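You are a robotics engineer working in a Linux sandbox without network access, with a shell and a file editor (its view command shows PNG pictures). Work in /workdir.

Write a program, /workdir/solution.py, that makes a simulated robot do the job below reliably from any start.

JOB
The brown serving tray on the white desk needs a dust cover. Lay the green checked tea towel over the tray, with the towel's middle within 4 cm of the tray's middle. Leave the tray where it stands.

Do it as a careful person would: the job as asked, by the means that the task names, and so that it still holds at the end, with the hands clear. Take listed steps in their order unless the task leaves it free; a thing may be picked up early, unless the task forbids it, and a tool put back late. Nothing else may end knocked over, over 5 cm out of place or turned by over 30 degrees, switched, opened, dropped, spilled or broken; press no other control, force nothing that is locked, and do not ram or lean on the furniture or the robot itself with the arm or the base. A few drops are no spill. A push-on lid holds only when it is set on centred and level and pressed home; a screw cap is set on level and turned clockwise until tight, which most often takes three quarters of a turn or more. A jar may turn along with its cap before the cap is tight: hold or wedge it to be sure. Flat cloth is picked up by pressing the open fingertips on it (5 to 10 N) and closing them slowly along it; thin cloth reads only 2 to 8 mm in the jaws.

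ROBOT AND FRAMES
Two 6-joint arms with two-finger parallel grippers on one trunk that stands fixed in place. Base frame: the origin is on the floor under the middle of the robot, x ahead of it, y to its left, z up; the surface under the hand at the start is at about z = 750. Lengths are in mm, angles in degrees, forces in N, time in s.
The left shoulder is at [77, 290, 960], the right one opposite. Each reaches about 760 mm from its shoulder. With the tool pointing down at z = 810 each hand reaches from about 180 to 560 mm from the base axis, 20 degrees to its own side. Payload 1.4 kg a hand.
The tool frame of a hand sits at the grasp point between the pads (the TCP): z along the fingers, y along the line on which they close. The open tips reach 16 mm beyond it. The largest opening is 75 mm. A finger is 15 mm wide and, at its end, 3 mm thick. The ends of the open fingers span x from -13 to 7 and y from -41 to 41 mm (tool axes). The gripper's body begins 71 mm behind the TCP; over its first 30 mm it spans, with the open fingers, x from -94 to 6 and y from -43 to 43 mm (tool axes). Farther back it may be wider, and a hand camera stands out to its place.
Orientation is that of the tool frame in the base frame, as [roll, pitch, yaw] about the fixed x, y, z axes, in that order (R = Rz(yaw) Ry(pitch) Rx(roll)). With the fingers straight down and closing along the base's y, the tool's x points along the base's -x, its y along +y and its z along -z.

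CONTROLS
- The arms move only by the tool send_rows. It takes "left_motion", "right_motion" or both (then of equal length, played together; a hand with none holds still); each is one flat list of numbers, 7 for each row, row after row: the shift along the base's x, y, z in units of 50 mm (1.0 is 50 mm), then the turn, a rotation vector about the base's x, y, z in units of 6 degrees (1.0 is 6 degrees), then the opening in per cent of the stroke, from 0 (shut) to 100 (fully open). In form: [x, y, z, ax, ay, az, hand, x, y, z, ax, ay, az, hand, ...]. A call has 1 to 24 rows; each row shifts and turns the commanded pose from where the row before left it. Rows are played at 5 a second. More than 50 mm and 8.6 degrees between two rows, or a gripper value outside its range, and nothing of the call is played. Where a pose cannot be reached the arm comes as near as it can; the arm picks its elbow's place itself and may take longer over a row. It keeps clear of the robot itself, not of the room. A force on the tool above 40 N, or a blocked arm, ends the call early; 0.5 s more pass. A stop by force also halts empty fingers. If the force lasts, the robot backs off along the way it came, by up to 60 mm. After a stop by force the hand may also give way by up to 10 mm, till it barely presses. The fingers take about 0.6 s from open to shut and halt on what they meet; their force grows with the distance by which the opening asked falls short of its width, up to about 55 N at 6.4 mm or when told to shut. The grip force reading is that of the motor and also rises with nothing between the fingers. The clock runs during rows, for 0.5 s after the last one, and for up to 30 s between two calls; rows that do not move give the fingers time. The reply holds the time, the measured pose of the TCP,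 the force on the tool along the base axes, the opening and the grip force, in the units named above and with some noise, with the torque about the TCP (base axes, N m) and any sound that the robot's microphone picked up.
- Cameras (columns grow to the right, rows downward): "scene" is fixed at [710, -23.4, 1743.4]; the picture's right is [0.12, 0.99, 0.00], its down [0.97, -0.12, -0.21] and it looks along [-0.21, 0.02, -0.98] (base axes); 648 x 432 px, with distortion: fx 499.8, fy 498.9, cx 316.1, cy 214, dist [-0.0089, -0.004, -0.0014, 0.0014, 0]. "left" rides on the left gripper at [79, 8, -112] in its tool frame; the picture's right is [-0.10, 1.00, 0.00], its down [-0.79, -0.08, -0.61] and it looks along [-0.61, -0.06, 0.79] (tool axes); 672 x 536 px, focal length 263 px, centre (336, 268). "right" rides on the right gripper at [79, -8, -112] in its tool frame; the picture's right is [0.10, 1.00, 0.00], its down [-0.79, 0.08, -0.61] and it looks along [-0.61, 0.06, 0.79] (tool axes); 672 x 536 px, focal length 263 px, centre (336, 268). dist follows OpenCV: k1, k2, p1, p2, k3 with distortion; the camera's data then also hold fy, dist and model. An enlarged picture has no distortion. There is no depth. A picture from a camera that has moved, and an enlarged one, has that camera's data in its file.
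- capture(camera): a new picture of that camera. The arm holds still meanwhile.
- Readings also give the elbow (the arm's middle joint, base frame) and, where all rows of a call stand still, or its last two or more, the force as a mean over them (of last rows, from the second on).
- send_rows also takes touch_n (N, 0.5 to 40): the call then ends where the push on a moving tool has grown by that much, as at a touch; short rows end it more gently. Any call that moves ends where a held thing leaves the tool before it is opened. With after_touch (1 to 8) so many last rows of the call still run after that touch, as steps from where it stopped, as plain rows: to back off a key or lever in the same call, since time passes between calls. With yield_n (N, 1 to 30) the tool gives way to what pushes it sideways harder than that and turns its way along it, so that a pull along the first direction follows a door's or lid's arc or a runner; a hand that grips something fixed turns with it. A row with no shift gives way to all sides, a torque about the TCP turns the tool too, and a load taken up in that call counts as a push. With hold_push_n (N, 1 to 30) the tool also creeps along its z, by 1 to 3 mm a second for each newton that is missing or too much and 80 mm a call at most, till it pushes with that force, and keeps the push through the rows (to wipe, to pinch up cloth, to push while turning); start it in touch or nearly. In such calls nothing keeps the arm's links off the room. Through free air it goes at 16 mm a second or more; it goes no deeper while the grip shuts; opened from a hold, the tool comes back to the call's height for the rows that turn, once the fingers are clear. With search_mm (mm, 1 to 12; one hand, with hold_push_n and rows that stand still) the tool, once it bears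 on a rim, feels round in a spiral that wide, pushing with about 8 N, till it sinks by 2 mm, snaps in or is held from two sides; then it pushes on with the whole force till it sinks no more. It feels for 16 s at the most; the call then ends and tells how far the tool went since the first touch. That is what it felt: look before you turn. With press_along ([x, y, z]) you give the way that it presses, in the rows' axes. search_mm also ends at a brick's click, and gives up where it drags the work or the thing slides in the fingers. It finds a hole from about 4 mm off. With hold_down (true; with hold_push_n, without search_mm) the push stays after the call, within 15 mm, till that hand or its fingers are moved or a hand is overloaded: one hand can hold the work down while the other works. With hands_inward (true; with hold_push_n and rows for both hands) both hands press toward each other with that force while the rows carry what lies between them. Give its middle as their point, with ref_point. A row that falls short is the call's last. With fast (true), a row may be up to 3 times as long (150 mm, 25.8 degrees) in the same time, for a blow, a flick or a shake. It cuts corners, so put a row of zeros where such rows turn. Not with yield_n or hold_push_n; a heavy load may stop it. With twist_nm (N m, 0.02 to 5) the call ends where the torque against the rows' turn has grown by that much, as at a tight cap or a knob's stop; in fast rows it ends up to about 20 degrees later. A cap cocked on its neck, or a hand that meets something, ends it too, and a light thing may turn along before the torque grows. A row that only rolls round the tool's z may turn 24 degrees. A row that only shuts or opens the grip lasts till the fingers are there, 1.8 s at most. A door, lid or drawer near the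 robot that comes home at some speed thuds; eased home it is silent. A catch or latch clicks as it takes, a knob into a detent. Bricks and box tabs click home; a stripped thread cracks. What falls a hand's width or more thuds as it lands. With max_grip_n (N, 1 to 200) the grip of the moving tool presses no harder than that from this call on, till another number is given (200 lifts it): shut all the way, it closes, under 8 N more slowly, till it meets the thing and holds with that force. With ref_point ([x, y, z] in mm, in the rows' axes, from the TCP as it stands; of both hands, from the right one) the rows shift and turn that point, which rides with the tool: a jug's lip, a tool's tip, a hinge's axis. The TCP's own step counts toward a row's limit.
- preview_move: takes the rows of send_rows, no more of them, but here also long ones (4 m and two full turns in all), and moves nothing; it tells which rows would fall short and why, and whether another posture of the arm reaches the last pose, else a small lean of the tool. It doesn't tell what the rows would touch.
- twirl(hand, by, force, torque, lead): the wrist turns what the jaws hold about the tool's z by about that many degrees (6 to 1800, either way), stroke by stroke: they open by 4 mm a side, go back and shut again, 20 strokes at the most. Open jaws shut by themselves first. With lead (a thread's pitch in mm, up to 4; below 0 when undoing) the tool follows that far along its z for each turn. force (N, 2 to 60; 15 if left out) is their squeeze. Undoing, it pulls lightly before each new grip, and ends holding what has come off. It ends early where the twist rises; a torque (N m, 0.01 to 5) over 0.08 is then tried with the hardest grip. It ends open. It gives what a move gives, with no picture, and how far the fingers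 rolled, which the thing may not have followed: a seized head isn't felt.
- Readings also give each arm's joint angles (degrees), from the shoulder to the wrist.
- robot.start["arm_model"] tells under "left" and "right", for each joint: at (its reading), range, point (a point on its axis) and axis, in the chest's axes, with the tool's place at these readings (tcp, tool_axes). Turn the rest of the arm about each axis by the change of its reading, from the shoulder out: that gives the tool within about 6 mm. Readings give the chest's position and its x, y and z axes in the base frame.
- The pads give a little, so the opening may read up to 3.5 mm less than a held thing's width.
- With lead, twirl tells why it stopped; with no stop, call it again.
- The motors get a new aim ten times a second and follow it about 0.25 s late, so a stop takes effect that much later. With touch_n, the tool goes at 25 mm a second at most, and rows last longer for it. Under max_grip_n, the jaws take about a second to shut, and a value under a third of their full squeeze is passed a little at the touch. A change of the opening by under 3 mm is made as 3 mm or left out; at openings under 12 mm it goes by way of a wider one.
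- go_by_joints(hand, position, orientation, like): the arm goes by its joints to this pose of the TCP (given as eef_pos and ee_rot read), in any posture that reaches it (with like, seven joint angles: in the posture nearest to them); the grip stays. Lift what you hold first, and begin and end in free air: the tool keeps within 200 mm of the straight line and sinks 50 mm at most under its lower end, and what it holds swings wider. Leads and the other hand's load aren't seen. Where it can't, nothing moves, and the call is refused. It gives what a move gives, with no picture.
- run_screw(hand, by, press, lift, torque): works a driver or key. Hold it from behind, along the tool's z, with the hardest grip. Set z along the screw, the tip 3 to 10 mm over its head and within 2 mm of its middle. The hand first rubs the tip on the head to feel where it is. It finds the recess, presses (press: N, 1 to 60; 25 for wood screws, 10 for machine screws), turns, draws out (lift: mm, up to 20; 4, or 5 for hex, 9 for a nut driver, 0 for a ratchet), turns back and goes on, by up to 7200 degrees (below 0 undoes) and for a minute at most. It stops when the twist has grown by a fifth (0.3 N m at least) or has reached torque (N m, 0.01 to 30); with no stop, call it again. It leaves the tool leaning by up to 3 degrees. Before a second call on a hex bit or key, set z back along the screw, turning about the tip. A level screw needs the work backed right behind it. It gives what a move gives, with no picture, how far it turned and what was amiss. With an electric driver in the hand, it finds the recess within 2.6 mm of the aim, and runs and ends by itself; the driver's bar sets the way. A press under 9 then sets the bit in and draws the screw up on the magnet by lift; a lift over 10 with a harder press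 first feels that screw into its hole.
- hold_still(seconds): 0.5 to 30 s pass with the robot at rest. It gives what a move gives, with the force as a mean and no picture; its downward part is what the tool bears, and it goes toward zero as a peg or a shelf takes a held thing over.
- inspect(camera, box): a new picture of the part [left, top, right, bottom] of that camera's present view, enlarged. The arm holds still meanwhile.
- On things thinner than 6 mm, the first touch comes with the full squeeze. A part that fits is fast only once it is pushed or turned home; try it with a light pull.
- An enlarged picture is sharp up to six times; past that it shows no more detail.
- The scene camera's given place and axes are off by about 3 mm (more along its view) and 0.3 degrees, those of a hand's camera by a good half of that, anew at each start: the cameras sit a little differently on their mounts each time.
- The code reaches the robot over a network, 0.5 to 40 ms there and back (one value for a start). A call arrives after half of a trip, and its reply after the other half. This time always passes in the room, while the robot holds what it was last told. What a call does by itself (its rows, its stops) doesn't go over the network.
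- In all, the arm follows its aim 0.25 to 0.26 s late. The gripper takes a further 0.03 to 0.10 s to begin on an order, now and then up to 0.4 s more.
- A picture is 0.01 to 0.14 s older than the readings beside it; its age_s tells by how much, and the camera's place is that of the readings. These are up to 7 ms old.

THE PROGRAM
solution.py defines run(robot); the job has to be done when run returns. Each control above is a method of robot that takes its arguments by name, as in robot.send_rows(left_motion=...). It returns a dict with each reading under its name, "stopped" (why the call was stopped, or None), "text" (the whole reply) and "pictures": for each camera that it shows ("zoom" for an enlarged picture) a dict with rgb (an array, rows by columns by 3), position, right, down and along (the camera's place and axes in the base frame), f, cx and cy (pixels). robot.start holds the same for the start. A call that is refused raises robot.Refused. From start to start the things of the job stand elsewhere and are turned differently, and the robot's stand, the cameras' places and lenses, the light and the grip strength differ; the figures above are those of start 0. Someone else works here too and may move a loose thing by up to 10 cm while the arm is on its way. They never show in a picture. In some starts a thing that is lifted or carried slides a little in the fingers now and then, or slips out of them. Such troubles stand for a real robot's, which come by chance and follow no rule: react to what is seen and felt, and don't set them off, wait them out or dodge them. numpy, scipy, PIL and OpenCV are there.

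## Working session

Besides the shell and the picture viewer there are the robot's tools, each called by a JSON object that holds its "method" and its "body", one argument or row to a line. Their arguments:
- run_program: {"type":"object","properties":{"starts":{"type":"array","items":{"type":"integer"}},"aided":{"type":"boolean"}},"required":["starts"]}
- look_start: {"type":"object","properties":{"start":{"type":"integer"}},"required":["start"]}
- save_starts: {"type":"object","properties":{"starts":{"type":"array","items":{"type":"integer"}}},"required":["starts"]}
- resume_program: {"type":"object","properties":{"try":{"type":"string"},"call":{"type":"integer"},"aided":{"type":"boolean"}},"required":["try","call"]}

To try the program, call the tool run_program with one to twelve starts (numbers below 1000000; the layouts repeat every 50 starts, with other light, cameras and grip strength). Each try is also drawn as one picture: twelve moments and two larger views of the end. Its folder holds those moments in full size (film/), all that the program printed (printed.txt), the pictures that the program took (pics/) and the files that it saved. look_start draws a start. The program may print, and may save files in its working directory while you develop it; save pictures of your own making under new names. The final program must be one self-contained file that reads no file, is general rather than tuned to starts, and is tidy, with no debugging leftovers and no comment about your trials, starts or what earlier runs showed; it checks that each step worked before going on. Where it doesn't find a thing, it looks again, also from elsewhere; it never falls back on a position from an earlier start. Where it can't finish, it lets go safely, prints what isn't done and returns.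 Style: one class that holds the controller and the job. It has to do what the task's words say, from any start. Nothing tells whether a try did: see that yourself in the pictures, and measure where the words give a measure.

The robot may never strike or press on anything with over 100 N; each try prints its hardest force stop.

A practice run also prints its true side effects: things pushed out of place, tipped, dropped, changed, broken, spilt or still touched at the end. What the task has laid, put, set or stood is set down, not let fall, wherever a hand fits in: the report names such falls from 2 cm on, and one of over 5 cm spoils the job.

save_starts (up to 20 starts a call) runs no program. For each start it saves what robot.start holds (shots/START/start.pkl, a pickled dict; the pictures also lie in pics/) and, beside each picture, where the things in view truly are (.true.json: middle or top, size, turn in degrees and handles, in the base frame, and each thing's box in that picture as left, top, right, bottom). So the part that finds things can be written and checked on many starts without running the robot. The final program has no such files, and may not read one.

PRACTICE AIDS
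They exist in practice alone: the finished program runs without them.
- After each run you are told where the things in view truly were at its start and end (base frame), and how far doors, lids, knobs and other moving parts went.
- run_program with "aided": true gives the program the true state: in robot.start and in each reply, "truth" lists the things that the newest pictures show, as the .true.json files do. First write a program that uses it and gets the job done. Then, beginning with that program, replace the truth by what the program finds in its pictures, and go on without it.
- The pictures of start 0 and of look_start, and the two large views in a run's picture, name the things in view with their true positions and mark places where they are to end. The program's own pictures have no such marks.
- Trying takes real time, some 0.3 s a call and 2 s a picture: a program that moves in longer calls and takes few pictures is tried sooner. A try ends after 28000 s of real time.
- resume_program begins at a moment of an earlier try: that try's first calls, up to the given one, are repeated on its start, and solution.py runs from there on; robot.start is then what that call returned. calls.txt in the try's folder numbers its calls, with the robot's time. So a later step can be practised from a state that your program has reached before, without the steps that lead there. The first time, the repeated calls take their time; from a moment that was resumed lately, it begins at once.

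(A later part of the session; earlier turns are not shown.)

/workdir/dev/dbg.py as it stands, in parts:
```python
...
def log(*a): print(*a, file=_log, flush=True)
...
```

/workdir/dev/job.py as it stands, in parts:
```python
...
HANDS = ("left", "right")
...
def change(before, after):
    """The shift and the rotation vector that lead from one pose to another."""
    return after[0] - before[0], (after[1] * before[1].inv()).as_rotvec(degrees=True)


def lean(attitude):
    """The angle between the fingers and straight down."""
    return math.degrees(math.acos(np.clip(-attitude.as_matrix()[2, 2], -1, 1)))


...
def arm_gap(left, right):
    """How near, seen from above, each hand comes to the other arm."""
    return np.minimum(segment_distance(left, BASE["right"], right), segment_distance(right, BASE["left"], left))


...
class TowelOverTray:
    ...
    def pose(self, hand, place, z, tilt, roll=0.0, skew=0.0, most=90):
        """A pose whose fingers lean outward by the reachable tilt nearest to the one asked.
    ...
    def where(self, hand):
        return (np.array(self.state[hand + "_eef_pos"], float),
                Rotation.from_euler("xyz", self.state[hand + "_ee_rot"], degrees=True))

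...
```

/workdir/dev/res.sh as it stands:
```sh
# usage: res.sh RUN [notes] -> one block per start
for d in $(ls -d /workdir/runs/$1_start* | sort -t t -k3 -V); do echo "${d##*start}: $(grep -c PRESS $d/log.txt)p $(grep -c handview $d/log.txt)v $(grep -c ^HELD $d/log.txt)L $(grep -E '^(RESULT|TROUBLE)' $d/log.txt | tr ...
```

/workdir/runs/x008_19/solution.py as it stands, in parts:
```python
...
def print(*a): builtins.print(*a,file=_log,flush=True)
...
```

{"method": "run_program", "body": {
  "starts": [300,301,303,306,307,308,311,313,315,318,319,345]
}}

```text
start 300: the program ran to its end; ended at 157 s after 90 calls; force stops 0; side effects: none; picture: runs/032_start300/film.png
truly, at the start (base frame, mm): tea towel middle [550.0, 221.0, 751.0], its own corners [[337.0, 357.0, 752.0], [350.0, 62.0, 751.0], [766.0, 85.0, 754.0], [748.0, 382.0, 752.0]], 99% lying open; tray top [655.0, -194.0, 754.0], turned -147.0 degrees; serving tray middle [655.0, -194.0, 761.0], turned -147.0 degrees; sponge middle [591.0, -500.0, 766.0]
truly, at the end (base frame, mm): tea towel middle [672.0, -195.0, 762.0], its own corners [[584.0, -415.0, 755.0], [845.0, -330.0, 754.0], [784.0, -25.0, 752.0], [514.0, -22.0, 752.0]], 76% lying open; tray top [655.0, -194.0, 754.0], turned -147.0 degrees; sponge middle [591.0, -500.0, 766.0]
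The towel's middle is 14 mm from the tray's and 92% of the tray is covered.

start 301: the program ran to its end; ended at 105 s after 54 calls; force stops 0; side effects: none; picture: runs/032_start301/film.png
truly, at the start (base frame, mm): tea towel middle [550.0, 221.0, 751.0], its own corners [[337.0, 357.0, 752.0], [350.0, 62.0, 751.0], [766.0, 85.0, 754.0], [748.0, 382.0, 752.0]], 99% lying open; tray top [434.0, -147.0, 754.0], turned -41.0 degrees; serving tray middle [434.0, -147.0, 761.0], turned -41.0 degrees
truly, at the end (base frame, mm): tea towel middle [428.0, -140.0, 760.0], its own corners [[486.0, -354.0, 752.0], [653.0, -208.0, 751.0], [424.0, 80.0, 752.0], [255.0, -85.0, 678.0]], 79% lying open; tray top [434.0, -147.0, 754.0], turned -41.0 degrees; sponge middle [346.0, -500.0, 766.0]; serving tray middle [434.0, -147.0, 761.0], turned -41.0 degrees
The towel's middle is 13 mm from the tray's and 100% of the tray is covered.

start 303: the program ran to its end; ended at 159 s after 87 calls; force stops 0; side effects: none; picture: runs/032_start303/film.png
truly, at the start (base frame, mm): tea towel middle [550.0, 171.0, 751.0], its own corners [[337.0, 307.0, 752.0], [350.0, 12.0, 751.0], [766.0, 35.0, 754.0], [748.0, 332.0, 752.0]], 99% lying open; tray top [653.0, -265.0, 754.0], turned 21.0 degrees; serving tray middle [653.0, -265.0, 761.0], turned 21.0 degrees
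truly, at the end (base frame, mm): tea towel middle [654.0, -275.0, 761.0], its own corners [[610.0, -435.0, 752.0], [807.0, -427.0, 751.0], [742.0, -96.0, 751.0], [466.0, -124.0, 753.0]], 79% lying open; tray top [653.0, -265.0, 754.0], turned 21.0 degrees
The towel's middle is 2 mm from the tray's and 96% of the tray is covered.

start 306: the program ran to its end; ended at 117 s after 69 calls; force stops 0; side effects: none; picture: runs/032_start306/film.png
truly, at the start (base frame, mm): tea towel middle [550.0, 171.0, 751.0], its own corners [[337.0, 307.0, 752.0], [350.0, 12.0, 751.0], [766.0, 35.0, 754.0], [748.0, 332.0, 752.0]], 99% lying open; tray top [663.0, -342.0, 754.0], turned -48.0 degrees; serving tray middle [663.0, -342.0, 761.0], turned -48.0 degrees
truly, at the end (base frame, mm): tea towel middle [688.0, -355.0, 761.0], its own corners [[649.0, -584.0, 755.0], [849.0, -496.0, 782.0], [765.0, -128.0, 754.0], [488.0, -217.0, 751.0]], 85% lying open; tray top [663.0, -342.0, 754.0], turned -48.0 degrees; sponge middle [450.0, -632.0, 766.0]
The towel's middle is 21 mm from the tray's and 99% of the tray is covered.

start 307: the program ran to its end; ended at 227 s after 125 calls; force stops 1, the hardest at 40 N; side effects: none; picture: runs/032_start307/film.png
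truly, at the start (base frame, mm): tea towel middle [600.0, 171.0, 751.0], its own corners [[387.0, 307.0, 752.0], [400.0, 12.0, 751.0], [816.0, 35.0, 754.0], [798.0, 331.0, 752.0]], 99% lying open; tray top [766.0, -185.0, 754.0], turned -81.0 degrees
truly, at the end (base frame, mm): tea towel middle [751.0, -197.0, 761.0], its own corners [[609.0, -316.0, 751.0], [827.0, -397.0, 751.0], [907.0, -15.0, 751.0], [630.0, 17.0, 752.0]], 82% lying open; tray top [766.0, -185.0, 754.0], turned -81.0 degrees; sponge middle [577.0, -550.0, 766.0]
The towel's middle is 12 mm from the tray's and 100% of the tray is covered.

start 308: the program ran to its end; ended at 115 s after 60 calls; force stops 0; side effects: none; picture: runs/032_start308/film.png
truly, at the start (base frame, mm): tea towel middle [550.0, 171.0, 751.0], its own corners [[337.0, 307.0, 752.0], [350.0, 12.0, 751.0], [766.0, 35.0, 754.0], [748.0, 332.0, 752.0]], 99% lying open; tray top [538.0, -172.0, 754.0], turned -113.0 degrees; serving tray middle [538.0, -172.0, 761.0], turned -113.0 degrees; sponge middle [450.0, -518.0, 766.0]
truly, at the end (base frame, mm): tea towel middle [535.0, -159.0, 763.0], its own corners [[352.0, -323.0, 756.0], [610.0, -376.0, 764.0], [728.0, -16.0, 761.0], [466.0, 76.0, 752.0]], 84% lying open; tray top [538.0, -172.0, 754.0], turned -113.0 degrees; sponge middle [450.0, -518.0, 766.0]
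The towel's middle is 17 mm from the tray's and 100% of the tray is covered.

start 311: the program ran to its end; ended at 91 s after 42 calls; force stops 0; side effects: none; picture: runs/032_start311/film.png
truly, at the start (base frame, mm): tea towel middle [550.0, 221.0, 751.0], its own corners [[337.0, 357.0, 752.0], [350.0, 62.0, 751.0], [766.0, 85.0, 754.0], [748.0, 382.0, 752.0]], 99% lying open; tray top [415.0, -185.0, 754.0], turned 164.0 degrees; serving tray middle [415.0, -185.0, 761.0], turned 164.0 degrees; sponge middle [383.0, -500.0, 766.0]
truly, at the end (base frame, mm): tea towel middle [407.0, -176.0, 757.0], its own corners [[256.0, -24.0, 700.0], [251.0, -278.0, 682.0], [590.0, -343.0, 754.0], [619.0, -53.0, 752.0]], 83% lying open; tray top [415.0, -185.0, 754.0], turned 164.0 degrees; sponge middle [383.0, -500.0, 766.0]; serving tray middle [415.0, -185.0, 761.0], turned 164.0 degrees
The towel's middle is 11 mm from the tray's and 100% of the tray is covered.

start 313: the program ran to its end; ended at 87 s after 44 calls; force stops 0; side effects: none; picture: runs/032_start313/film.png
truly, at the start (base frame, mm): tea towel middle [550.0, 271.0, 751.0], its own corners [[337.0, 407.0, 752.0], [350.0, 112.0, 751.0], [766.0, 135.0, 754.0], [748.0, 432.0, 752.0]], 99% lying open; tray top [439.0, -135.0, 754.0], turned 21.0 degrees; serving tray middle [439.0, -135.0, 761.0], turned 21.0 degrees; sponge middle [303.0, -450.0, 766.0]
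truly, at the end (base frame, mm): tea towel middle [449.0, -139.0, 760.0], its own corners [[251.0, -57.0, 711.0], [292.0, -316.0, 758.0], [672.0, -244.0, 755.0], [614.0, 46.0, 752.0]], 88% lying open; tray top [439.0, -135.0, 754.0], turned 21.0 degrees; sponge middle [303.0, -450.0, 766.0]; serving tray middle [439.0, -135.0, 761.0], turned 21.0 degrees
The towel's middle is 11 mm from the tray's and 100% of the tray is covered.

start 315: the program ran to its end; ended at 96 s after 54 calls; force stops 0; side effects: none; picture: runs/032_start315/film.png
truly, at the start (base frame, mm): tea towel middle [550.0, 271.0, 751.0], its own corners [[337.0, 407.0, 752.0], [350.0, 112.0, 751.0], [766.0, 135.0, 754.0], [748.0, 432.0, 752.0]], 99% lying open; tray top [396.0, -68.0, 754.0], turned -92.0 degrees; serving tray middle [396.0, -68.0, 761.0], turned -92.0 degrees
truly, at the end (base frame, mm): tea towel middle [391.0, -65.0, 761.0], its own corners [[275.0, -284.0, 751.0], [539.0, -246.0, 751.0], [516.0, 140.0, 759.0], [247.0, 122.0, 718.0]], 85% lying open; tray top [396.0, -68.0, 754.0], turned -92.0 degrees; sponge middle [314.0, -450.0, 766.0]
The towel's middle is 11 mm from the tray's and 100% of the tray is covered.

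start 318: the program ran to its end; ended at 139 s after 71 calls; force stops 0; side effects: none; picture: runs/032_start318/film.png
truly, at the start (base frame, mm): tea towel middle [550.0, 221.0, 751.0], its own corners [[337.0, 357.0, 752.0], [350.0, 62.0, 751.0], [766.0, 85.0, 754.0], [748.0, 382.0, 752.0]], 99% lying open; tray top [531.0, -376.0, 754.0], turned 39.0 degrees; serving tray middle [531.0, -376.0, 761.0], turned 39.0 degrees
truly, at the end (base frame, mm): tea towel middle [538.0, -384.0, 762.0], its own corners [[424.0, -503.0, 755.0], [635.0, -564.0, 773.0], [682.0, -195.0, 755.0], [392.0, -190.0, 753.0]], 81% lying open; tray top [531.0, -376.0, 754.0], turned 39.0 degrees; sponge middle [450.0, -624.0, 766.0]; serving tray middle [531.0, -376.0, 761.0], turned 39.0 degrees
The towel's middle is 11 mm from the tray's and 98% of the tray is covered.

start 319: the program ran to its end; ended at 127 s after 71 calls; force stops 0; side effects: none; picture: runs/032_start319/film.png
truly, at the start (base frame, mm): tea towel middle [550.0, 171.0, 751.0], its own corners [[337.0, 307.0, 752.0], [350.0, 12.0, 751.0], [766.0, 35.0, 754.0], [748.0, 332.0, 752.0]], 99% lying open; tray top [693.0, -185.0, 754.0], turned -17.0 degrees
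truly, at the end (base frame, mm): tea towel middle [719.0, -188.0, 760.0], its own corners [[652.0, -304.0, 752.0], [856.0, -378.0, 767.0], [854.0, 12.0, 756.0], [562.0, -1.0, 752.0]], 85% lying open; tray top [693.0, -185.0, 754.0], turned -17.0 degrees; sponge middle [526.0, -550.0, 766.0]
The towel's middle is 31 mm from the tray's and 94% of the tray is covered.

start 345: the program ran to its end; ended at 84 s after 53 calls; force stops 0; side effects: towel is still touched; picture: runs/032_start345/film.png
truly, at the start (base frame, mm): tea towel middle [600.0, 221.0, 751.0], its own corners [[387.0, 357.0, 752.0], [400.0, 62.0, 751.0], [816.0, 85.0, 754.0], [798.0, 381.0, 752.0]], 99% lying open; tray top [591.0, -275.0, 754.0], turned 158.0 degrees; serving tray middle [591.0, -275.0, 761.0], turned 158.0 degrees; sponge middle [392.0, -500.0, 766.0]
truly, at the end (base frame, mm): tea towel middle [421.0, 79.0, 763.0], its own corners [[341.0, 164.0, 752.0], [378.0, -56.0, 821.0], [574.0, -35.0, 754.0], [530.0, 260.0, 752.0]], 51% lying open; tray top [591.0, -275.0, 754.0], turned 158.0 degrees; serving tray middle [591.0, -275.0, 761.0], turned 158.0 degrees; sponge middle [392.0, -500.0, 766.0]
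```

```bash
cd /workdir && cat > dev/lg.sh <<'E'
# lg.sh RUN START : compact log
grep -vE "^ (park|let_go)" /workdir/runs/$1_start$2/log.txt | sed 's/F=\[/[/; s/\. / /g; s/\.\]/]/g; s/  */ /g' | cut -c1-${W:-135} | grep -vE "touch t=[0-9.]+ . \[[0-9 -]+ (8[0-9][0-9]|7[89][0-9])\]"
E
H=1 bash dev/res.sh 032 3 | cut -c1-135; bash dev/lg.sh 032 345 | tail -14; echo; bash dev/lg.sh 032 307 | awk '/^ hang/{exit} {print}' | tail -n +3; python3 dev/fin.py 032 4
```

```text
300: 5p 10v 1L seen [14.  1.] cov 0.92 spr 0.76 aim [0. 0.] L1 n10 run335 tow0;
HELD seen [12. -1.] cov 0.93 spr 0.76 aim [0. 0.] L1 n10 run335 tow0
301: 3p 4v 1L seen [-9. 10.] cov 1.00 spr 0.82 aim [0. 0.] L1 n40 run270 tow0;
HELD seen [-0.  9.] cov 1.00 spr 0.82 aim [0. 0.] L1 n40 run270 tow0
303: 4p 8v 2L seen [-1.  2.] cov 0.96 spr 0.79 aim [0. 0.] L1 n15 run335 tow0;
HELD seen [17. 14.] cov 0.93 spr 0.81 aim [-12.2   7.1] L1 n15 run335 tow0
HELD seen [-1. -3.] cov 0.94 spr 0.82 aim [0. 0.] L1 n15 run335 tow0
306: 3p 6v 1L seen [21. -1.] cov 0.99 spr 0.85 aim [-17.    9.2] L1 n15 run335 tow45;
HELD seen [-39.  34.] cov 0.93 spr 0.85 aim [-51.6  37.9] L1 n15 run335 tow45
307: 5p 14v 1L seen [-12.   4.] cov 1.00 spr 0.83 aim [-36.2   0.8] L1 n-10 run335 tow215;
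HELD seen [-111.  207.] cov 0.28 spr 0.90 aim [-128.   195.2] L1 n-10 run335 tow215
  NOTE left: row 3 (row 3: the arm is stretched; short by 12.0 mm and 3.0 degrees) [31.4, 80.8, 0.0, 18.6, 39.0, 95.4, 6.8] [30.3,
  NOTE left: row 2 (row 2: the arm is stretched; short by 11.0 mm and 2.0 degrees) [31.3, 82.7, 0.0, 19.6, 40.3, 95.3, 7.2] [30.3,
  NOTE stopped in row 3 (left hand): the force on the tool passed its limit at 40 N (the readings are from after the stop); the co
308: 3p 5v 1L seen [-2. 17.] cov 1.00 spr 0.82 aim [0. 0.] L1 n-15 run335 tow0;
HELD seen [ 1. 12.] cov 0.99 spr 0.83 aim [0. 0.] L1 n-15 run335 tow0
  NOTE left: row 1 (row 1: the arm can't take that pose from this posture; short by 0.0 mm and 3.0 degrees) [0.5, 17.9, 0.0, 138.2
311: 2p 3v 1L seen [-1. 11.] cov 1.00 spr 0.86 aim [0. 0.] S-1 n-5 run380 tow0;
HELD seen [-5.  9.] cov 0.99 spr 0.88 aim [0. 0.] S-1 n-5 run380 tow0
313: 2p 4v 1L seen [11. -2.] cov 1.00 spr 0.89 aim [0. 0.] S-1 n15 run455 tow0;
HELD seen [13.  1.] cov 0.99 spr 0.88 aim [0. 0.] S-1 n15 run455 tow0
315: 3p 4v 1L seen [-10.  -4.] cov 1.00 spr 0.86 aim [0. 0.] L1 n5 run290 tow0;
HELD seen [-7. -4.] cov 1.00 spr 0.86 aim [0. 0.] L1 n5 run290 tow0
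318: 3p 4v 2L seen [9. 7.] cov 0.98 spr 0.81 aim [0.8 0.6] L1 n0 run335 tow36;
HELD seen [ 8. 32.] cov 0.93 spr 0.76 aim [-1.7 19.9] L1 n5 run335 tow0
HELD seen [-21.  34.] cov 0.92 spr 0.79 aim [-20.  30.] L1 n0 run335 tow36
319: 3p 6v 1L seen [29. 11.] cov 0.94 spr 0.85 aim [-9.2  2.5] L1 n5 run335 tow45;
HELD seen [-21.  43.] cov 0.91 spr 0.84 aim [-38.4  36.8] L1 n5 run335 tow45
345: 3p 6v 0L TROUBLE an arm did not get where it was sent;
  NOTE left: row 15 (row 15: the arm would meet the other arm; short by 40.0 mm and 5.0 degrees) [31.3, 52.5, 0.0, 61.6, 38.8, 88.
  NOTE left: row 1 (row 1: the arm would meet the other arm; short by 22.0 mm and 3.0 degrees) [31.3, 52.5, 0.0, 61.5, 38.8, 88.7,
  NOTE left: row 1 (row 1: the arm would meet the other arm; short by 22.0 mm and 3.0 degrees) [31.3, 52.6, 0.0, 61.5, 38.8, 88.7,
 touch t=48.4 r [404 102 769] err=[4 5 7] [0 2 2] w=45.0 gf=0.0 tilt=22 J7=2
 handview right [382.5 72.5] 408 guess [382.5 77.5] 408 miss [-2.4 -6.6] z 754
PRESS t=52.4 r [410 112 766] [1 2 9] w=17.2 gf=1.0 tilt=27 J7=2
SHUT t=60.2 r [412 113 766] [1 2 9] w=2.1 gf=31.9 tilt=27 J7=2
 rise t=61.5 r [398 97 781] err=[-14 -15 -40] [-1 -1 -3] w=2.1 gf=32.4 tilt=22 J7=2
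 draw_near t=70.3 l [409 317 799] err=[-1 -2 7] [-4 -0 1] w=2.2 gf=38.2 tilt=1 J7=-0
 draw_near t=70.3 r [414 99 807] err=[-5 1 15] [-8 -6 1] w=2.1 gf=32.3 tilt=20 J7=0
 make_room t=78.5 r [413 -61 828] err=[ -2 -7 -12] [ 5 5 -1] w=2.1 gf=31.8 tilt=18 J7=-1
corner [572.5 -42.5] 502 guess [595 81] 498 
 NOTE left hand out of reach, approached as far as the arm can: row 15 (row 15: the arm would meet the other arm; short by 40.0 mm and 
 NOTE left hand out of reach, approached as far as the arm can: row 1 (row 1: the arm would meet the other arm; short by 22.0 mm and 3.
 NOTE left hand out of reach, approached as far as the arm can: row 1 (row 1: the arm would meet the other arm; short by 22.0 mm and 3.
 NOTE left hand out of reach, approached as far as the arm can: row 1 (row 1: the arm would meet the other arm; short by 23.0 mm and 3.
TROUBLE an arm did not get where it was sent

 touch t=9.8 l [406 285 771] err=[ 7 -1 9] [ 0 0 10] w=40.9 gf=0.1 tilt=21 J7=-36
 handview left [390 302.5] -42 guess [387.5 310 ] -46 miss [ 4.5 -4.3] z 756
 rise t=11.2 l [394 285 808] err=[-12 0 -18] [-0 0 -3] w=40.9 gf=0.1 tilt=19 J7=-36
 touch t=13.7 l [413 281 772] err=[10 -1 9] [-2 0 9] w=40.9 gf=0.0 tilt=21 J7=-36
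 handview left [390 305] -42 guess [390 302.5] -42 miss [-2.9 2.1] z 756
PRESS t=16.4 l [416 281 772] [ 0 1 10] w=17.7 gf=1.0 tilt=22 J7=-36
SHUT t=17.3 l [418 280 772] [-0 -0 10] w=2.1 gf=60.2 tilt=22 J7=-36
 rise t=18.6 l [400 281 805] err=[-17 1 -21] [-1 0 -2] w=2.1 gf=59.2 tilt=20 J7=-36
corner [387.5 30 ] 404 guess [398 12] 408 
 touch t=24.7 r [409 52 770] err=[4 5 7] [4 3 5] w=40.9 gf=0.1 tilt=21 J7=1
 handview right [387.5 30 ] 404 guess [387.5 30 ] 404 miss [-0.1 -1.4] z 754
PRESS t=28.4 r [412 58 768] [ 2 1 10] w=17.2 gf=0.5 tilt=24 J7=1
SHUT t=40.4 r [416 61 768] [-3 -2 8] w=2.4 gf=20.9 tilt=26 J7=1
 rise t=41.7 r [398 47 786] err=[-18 -14 -37] [ 5 5 -4] w=2.4 gf=21.3 tilt=20 J7=1
 draw_near t=50.6 l [414 274 800] err=[-1 -3 8] [-8 -1 2] w=2.1 gf=60.3 tilt=0 J7=0
 draw_near t=50.6 r [408 50 807] err=[-2 2 15] [-4 -2 2] w=2.4 gf=21.1 tilt=21 J7=0
 make_room t=59.0 r [408 -97 829] err=[ -0 -5 -11] [ 7 5 -2] w=2.4 gf=21.1 tilt=18 J7=-0
corner [590 -2.5] 518 guess [578 40] 498 
 touch t=65.3 l [561 7 777] err=[ 9 -7 15] [ 9 -5 5] w=40.9 gf=0.2 tilt=28 J7=7
 handview left [597.5 -22.5] 518 guess [590 -2.5] 518 miss [ 3.3 -16 ] z 762
 rise t=66.8 l [545 17 797] err=[-16 10 -34] [ 1 0 -2] w=41.1 gf=0.0 tilt=24 J7=7
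 touch t=69.6 l [565 -9 778] err=[10 -8 16] [ 8 -4 6] w=40.9 gf=0.1 tilt=31 J7=7
 handview left [600 -20] 522 guess [597.5 -22.5] 518 miss [0.6 1.4] z 764
PRESS t=73.3 l [569 -14 776] [-5 3 7] w=16.9 gf=0.2 tilt=35 J7=8
SHUT t=89.9 l [572 -15 777] [-1 1 8] w=0.0 gf=1.0 tilt=35 J7=7
 handview left [607.5 -7.5] 526 guess [600 -20] 522 miss [-0.3 18.1] z 763
 rise t=91.4 l [544 2 779] err=[-28 17 -53] [ 0 1 -3] w=0.0 gf=0.2 tilt=27 J7=7
corner [615 0] 522 guess [590 -2] 518 
 touch t=104.9 l [585 8 779] err=[11 -8 17] [ 6 -4 5] w=45.0 gf=0.0 tilt=33 J7=11
 handview left [625 -12.5] 526 guess [615 0] 522 miss [ 4.3 -9.9] z 764
 rise t=106.3 l [568 18 796] err=[-17 10 -38] [-1 -0 -3] w=45.0 gf=0.0 tilt=28 J7=11
 touch t=109.0 l [592 0 779] err=[16 -7 18] [ 6 -4 5] w=45.0 gf=0.0 tilt=36 J7=11
 handview left [625 -22.5] 522 guess [625 -12.5] 526 miss [-2.6 -9.6] z 765
 rise t=110.5 l [573 10 795] err=[-19 10 -40] [-1 1 -3] w=45.0 gf=0.0 tilt=31 J7=11
 touch t=113.1 l [583 -10 779] err=[12 -8 17] [0 0 6] w=45.0 gf=0.1 tilt=36 J7=11
 handview left [637.5 -20 ] 530 guess [625 -22.5] 522 miss [17.6 -1 ] z 765
 rise t=114.6 l [566 0 794] err=[-17 11 -40] [-3 3 -2] w=45.0 gf=0.0 tilt=31 J7=11
 rise t=115.9 l [570 -1 856] err=[ 4 -2 7] [-2 3 -2] w=45.0 gf=0.1 tilt=32 J7=11
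corner [632.5 -7.5] 522 guess [615 0] 522 
 touch t=128.1 l [590 4 779] err=[-2 -3 -0] [-4 2 2] w=52.9 gf=0.0 tilt=34 J7=10
 handview left [645 -20] 526 guess [632.5 -7.5] 522 miss [ 8.8 -11.1] z 766
 rise t=130.7 l [581 14 794] err=[-18 12 -41] [-2 1 -2] w=52.9 gf=0.2 tilt=32 J7=10
 handview left [650 -30] 526 guess [645 -20] 526 miss [ 9.1 -11.4] z 766
 rise t=134.8 l [582 4 789] err=[-21 12 -46] [-1 1 -3] w=52.9 gf=0.1 tilt=34 J7=11
 handview left [660 -25] 534 guess [650 -30] 526 miss [16.5 0.2] z 767
PRESS t=142.7 l [615 -20 778] [ 2 -2 8] w=16.5 gf=0.1 tilt=46 J7=10
SHUT t=150.1 l [615 -22 778] [-2 1 9] w=0.0 gf=45.7 tilt=46 J7=11
 handview left [652.5 -50 ] 526 guess [660 -25] 534 miss [ -0.6 -16.1] z 765
 rise t=151.6 l [589 -8 781] err=[-26 14 -52] [ 9 -4 -2] w=0.0 gf=46.1 tilt=38 J7=11
corner [660 -42.5] 518 guess [632 -8] 522 
 NOTE left hand out of reach, approached as far as the arm can: row 3 (row 3: the arm is stretched; short by 12.0 mm and 3.0 degrees) [
 NOTE left hand out of reach, approached as far as the arm can: row 2 (row 2: the arm is stretched; short by 11.0 mm and 2.0 degrees) [
 NOTE stopped in row 3 (left hand): the force on the tool passed its limit at 40 N (the readings are from after the stop); the commande
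 handview left None
PRESS t=169.9 l [621 -28 779] [11 -7 0] w=19.1 gf=0.1 tilt=43 J7=7
SHUT t=181.9 l [619 -28 784] [-2 2 1] w=1.9 gf=16.3 tilt=43 J7=7
 rise t=183.2 l [615 -25 822] err=[ -4 4 -17] [-5 2 -2] w=1.9 gf=16.3 tilt=42 J7=7
```

View /workdir/pics/m.png

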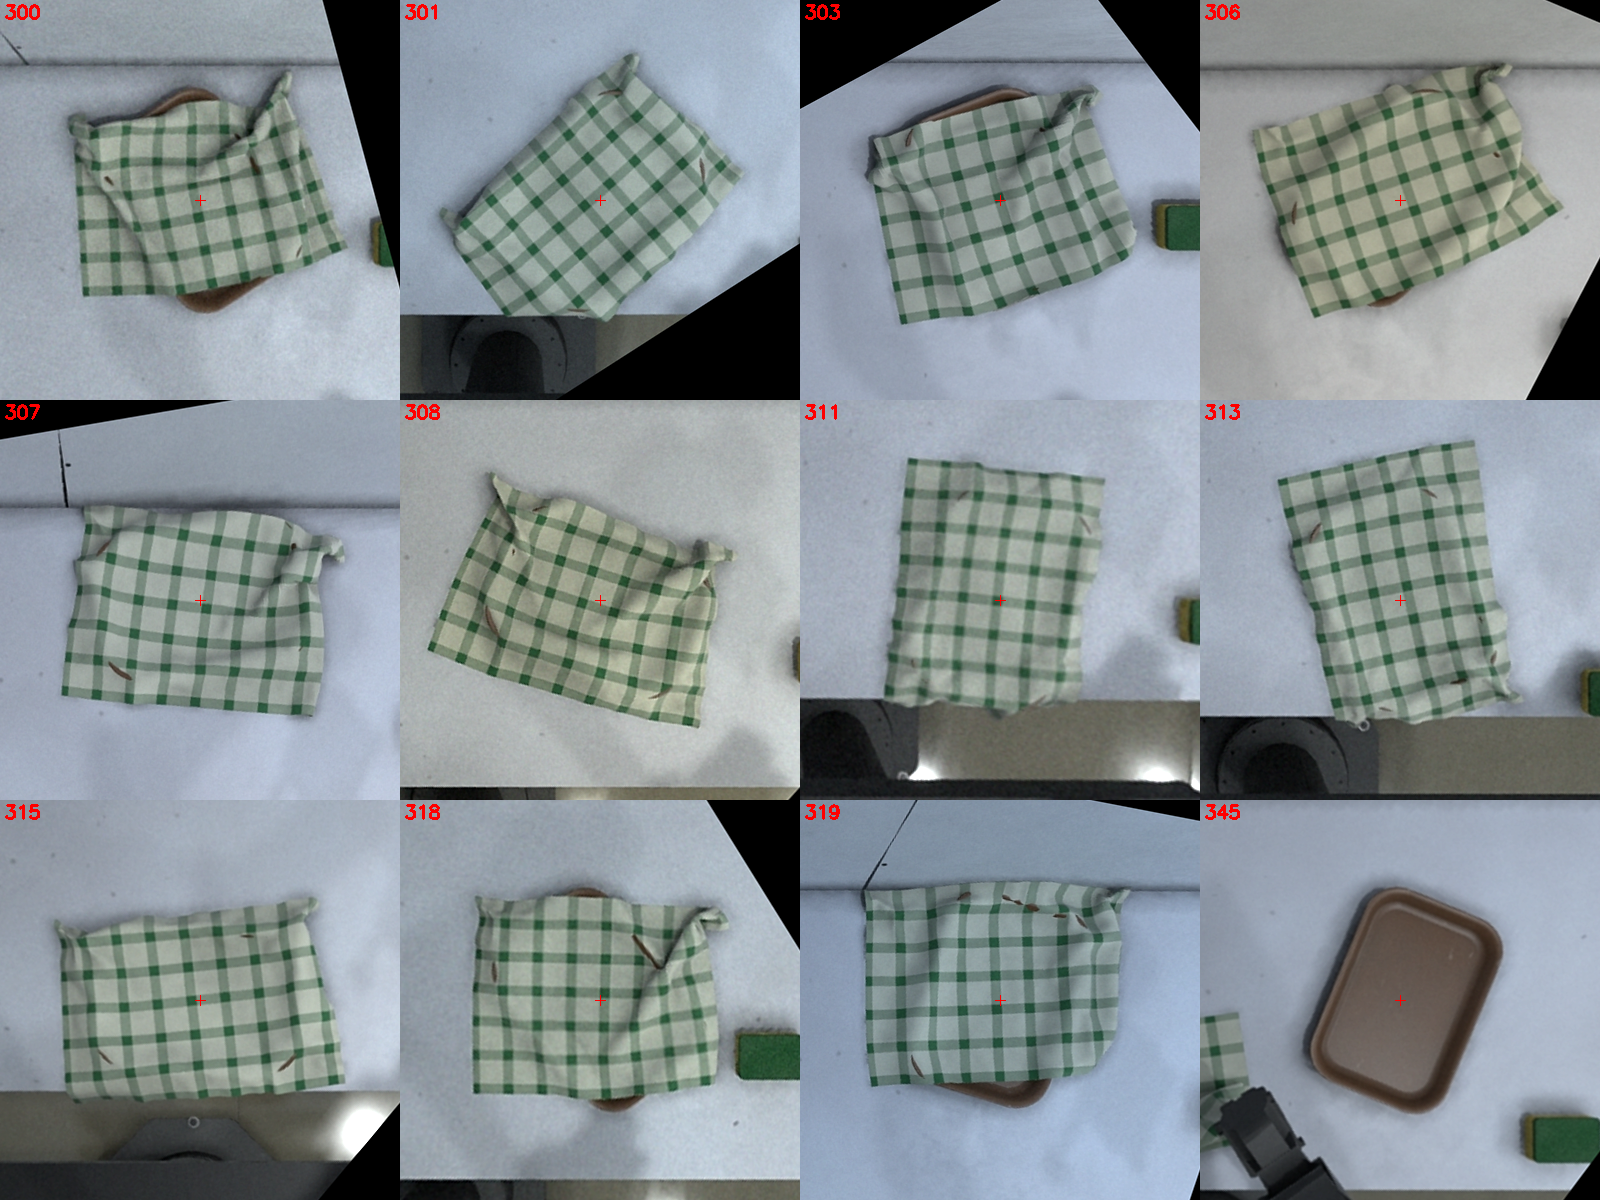

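```bash
cd /workdir && awk '$2>58 && $2<82' runs/032_start345/calls.txt | tr '\n' ';'; echo; awk '$2>24 && $2<42' runs/032_start307/calls.txt | tr '\n' ';'; cat dev/job.py > solution.py; cat >> solution.py <<'E'

def run(robot):
    j = TowelOverTray(robot); j.opening = {'left': 55, 'right': 0}
    def rows(stages):
        path = [{h: j.where(h) for h in HANDS}] + stages
        out = {h + '_motion': [] for h in HANDS}
        for a, b in zip(path, path[1:]):
            for h in HANDS:
                s, t = change(a[h], b[h]); out[h + '_motion'] += [*map(float, s / 50), *map(float, t / 6), j.opening[h]]
        return out
    for spot in ((565, 40), (570, 150), (545, -15)):
        for x, z in ((400, 810), (400, 880)):
          line = []
          for tilt in (20, 35, 50, 65):
            for y in range(120, -140, -20):
                R = j.pose('right', (x, y), z, tilt)
                st = [{'left': j.where('left'), 'right': R}, {'left': j.pose('left', spot, 825, 20), 'right': R}, {'left': j.pose('left', spot, 770, 20), 'right': R}]
                t = robot.preview_move(**rows(st))['text']
                if 'meet' not in t: break
            line.append(f"tilt {lean(R[1]):.0f}: y {y} gap {arm_gap(np.array(spot, float), np.array([x, y], float)):.0f}")
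          print(spot, x, z, line)
    print(t)
E
```

```text
39 58.9 s send_rows;40 60.2 s send_rows;41 61.5 s send_rows;42 66.8 s send_rows;43 70.3 s send_rows;44 72.0 s send_rows;45 73.5 s send_rows;46 74.9 s send_rows;47 76.4 s send_rows;48 78.5 s send_rows;49 78.5 s capture;
18 24.7 s send_rows;19 24.7 s capture;20 28.4 s send_rows;21 33.9 s send_rows;22 34.8 s send_rows;23 40.4 s send_rows;24 41.7 s send_rows;
```

{"method": "resume_program", "body": {
  "try": "032_start345",
  "call": 47
}}

```text
start 345: the program ran to its end; ended at 77 s after 83 calls; force stops 0; side effects: towel is still touched; picture: runs/033_start345/film.png
truly, at the start (base frame, mm): tea towel middle [600.0, 221.0, 751.0], its own corners [[387.0, 357.0, 752.0], [400.0, 62.0, 751.0], [816.0, 85.0, 754.0], [798.0, 381.0, 752.0]], 99% lying open; tray top [591.0, -275.0, 754.0], turned 158.0 degrees; serving tray middle [591.0, -275.0, 761.0], turned 158.0 degrees; sponge middle [392.0, -500.0, 766.0]
truly, at the end (base frame, mm): tea towel middle [428.0, 189.0, 757.0], its own corners [[372.0, 324.0, 754.0], [378.0, 92.0, 799.0], [535.0, 25.0, 754.0], [550.0, 322.0, 752.0]], 49% lying open; tray top [591.0, -275.0, 754.0], turned 158.0 degrees; serving tray middle [591.0, -275.0, 761.0], turned 158.0 degrees
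(565, 40) 400 810 ['tilt 20: y 0 gap 111', 'tilt 34: y 80 gap 40', 'tilt 50: y 120 gap 4', 'tilt 64: y 120 gap 4']
(565, 40) 400 880 ['tilt 20: y -20 gap 129', 'tilt 34: y 40 gap 76', 'tilt 50: y 100 gap 22', 'tilt 64: y 120 gap 4']
(570, 150) 400 810 ['tilt 20: y 120 gap 77', 'tilt 34: y 120 gap 77', 'tilt 50: y 120 gap 77', 'tilt 64: y 120 gap 77']
(570, 150) 400 880 ['tilt 20: y 80 gap 115', 'tilt 34: y 120 gap 77', 'tilt 50: y 120 gap 77', 'tilt 64: y 120 gap 77']
(545, -15) 400 810 ['tilt 20: y -80 gap 133', 'tilt 34: y 0 gap 66', 'tilt 50: y 120 gap 34', 'tilt 64: y 120 gap 34']
(545, -15) 400 880 ['tilt 20: y -80 gap 133', 'tilt 34: y -20 gap 83', 'tilt 50: y 60 gap 16', 'tilt 64: y 100 gap 17']
every row is in reach
```

```bash
cd /workdir && cat > solution.py <<'E'
def run(robot):
    def show(t, r): print(t, {k: r[k] for k in ('clock','right_width','right_finger_force','right_wrist_force','stopped')})
    show('start', robot.start)
    show('maxgrip50', robot.send_rows(right_motion=[0]*7, max_grip_n=50))
    show('again', robot.send_rows(right_motion=[0]*7))
    show('maxgrip200', robot.send_rows(right_motion=[0]*7, max_grip_n=200))
    show('rise', robot.send_rows(right_motion=[0,0,.3,0,0,0,0]*4))
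    show('1', robot.send_rows(right_motion=[0]*6+[1]))
    show('0', robot.send_rows(right_motion=[0]*7))
E
```

```text
(no output)
```

{"method": "resume_program", "body": {
  "try": "032_start307",
  "call": 21
}}

```text
start 307: the program ran to its end; ended at 39 s after 6 calls; force stops 0; side effects: towel is still touched; picture: runs/034_start307/film.png
truly, at the start (base frame, mm): tea towel middle [600.0, 171.0, 751.0], its own corners [[387.0, 307.0, 752.0], [400.0, 12.0, 751.0], [816.0, 35.0, 754.0], [798.0, 331.0, 752.0]], 99% lying open; tray top [766.0, -185.0, 754.0], turned -81.0 degrees
truly, at the end (base frame, mm): tea towel middle [574.0, 175.0, 757.0], its own corners [[375.0, 296.0, 802.0], [387.0, 34.0, 783.0], [783.0, 36.0, 754.0], [769.0, 334.0, 752.0]], 89% lying open; tray top [766.0, -185.0, 754.0], turned -81.0 degrees; serving tray middle [766.0, -185.0, 761.0], turned -81.0 degrees
start {'clock': 33.9, 'right_width': 6.8, 'right_finger_force': 13.6, 'right_wrist_force': [-0.1, -0.9, 8.3], 'stopped': None}
maxgrip50 {'clock': 35.1, 'right_width': 2.1, 'right_finger_force': 60.2, 'right_wrist_force': [-1.5, -1.0, 9.1], 'stopped': None}
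again {'clock': 35.9, 'right_width': 2.1, 'right_finger_force': 59.6, 'right_wrist_force': [-1.5, 0.0, 9.5], 'stopped': None}
maxgrip200 {'clock': 36.6, 'right_width': 2.1, 'right_finger_force': 60.0, 'right_wrist_force': [-0.9, -1.0, 9.0], 'stopped': None}
rise {'clock': 37.9, 'right_width': 2.1, 'right_finger_force': 60.0, 'right_wrist_force': [2.3, 3.3, -2.9], 'stopped': None}
1 {'clock': 38.7, 'right_width': 2.1, 'right_finger_force': 60.0, 'right_wrist_force': [1.2, 2.4, -2.6], 'stopped': None}
0 {'clock': 39.4, 'right_width': 2.1, 'right_finger_force': 60.0, 'right_wrist_force': [1.1, 2.4, -2.0], 'stopped': None}
```

```bash
cd /workdir && cat > solution.py <<'E'
def run(robot):
    def show(t, r): print(t, {k: r[k] for k in ('clock','right_width','right_finger_force','right_wrist_force','stopped')})
    show('start', robot.start)
    show('maxgrip50', robot.send_rows(right_motion=[0]*7, max_grip_n=50))
    show('again', robot.send_rows(right_motion=[0]*7, max_grip_n=50))
    show('rise', robot.send_rows(right_motion=[0,0,.3,0,0,0,0]*4))
    for o in (20, 35, 45): show('open', robot.send_rows(right_motion=[0]*6+[o]))
E
```

```text
(no output)
```

{"method": "resume_program", "body": {
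  "try": "032_start307",
  "call": 20
}}

```text
start 307: the program ran to its end; ended at 34 s after 6 calls; force stops 0; side effects: towel is still touched; picture: runs/035_start307/film.png
truly, at the start (base frame, mm): tea towel middle [600.0, 171.0, 751.0], its own corners [[387.0, 307.0, 752.0], [400.0, 12.0, 751.0], [816.0, 35.0, 754.0], [798.0, 331.0, 752.0]], 99% lying open; tray top [766.0, -185.0, 754.0], turned -81.0 degrees
truly, at the end (base frame, mm): tea towel middle [572.0, 175.0, 754.0], its own corners [[375.0, 298.0, 802.0], [369.0, 29.0, 753.0], [784.0, 36.0, 754.0], [769.0, 333.0, 752.0]], 94% lying open; tray top [766.0, -185.0, 754.0], turned -81.0 degrees; serving tray middle [766.0, -185.0, 761.0], turned -81.0 degrees
start {'clock': 28.4, 'right_width': 17.2, 'right_finger_force': 0.1, 'right_wrist_force': [2.2, 1.3, 9.5], 'stopped': None}
maxgrip50 {'clock': 29.7, 'right_width': 2.1, 'right_finger_force': 60.1, 'right_wrist_force': [-0.3, 0.3, 8.3], 'stopped': None}
again {'clock': 30.4, 'right_width': 2.1, 'right_finger_force': 59.7, 'right_wrist_force': [0.7, -0.6, 9.8], 'stopped': None}
rise {'clock': 31.8, 'right_width': 2.1, 'right_finger_force': 60.1, 'right_wrist_force': [2.0, 2.2, -2.2], 'stopped': None}
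open {'clock': 32.5, 'right_width': 15.1, 'right_finger_force': 0.1, 'right_wrist_force': [-0.3, -0.7, -1.6], 'stopped': None}
open {'clock': 33.4, 'right_width': 26.1, 'right_finger_force': 0.0, 'right_wrist_force': [1.5, 1.2, 0.3], 'stopped': None}
open {'clock': 34.4, 'right_width': 34.0, 'right_finger_force': 0.1, 'right_wrist_force': [1.7, 1.2, -1.2], 'stopped': None}
```

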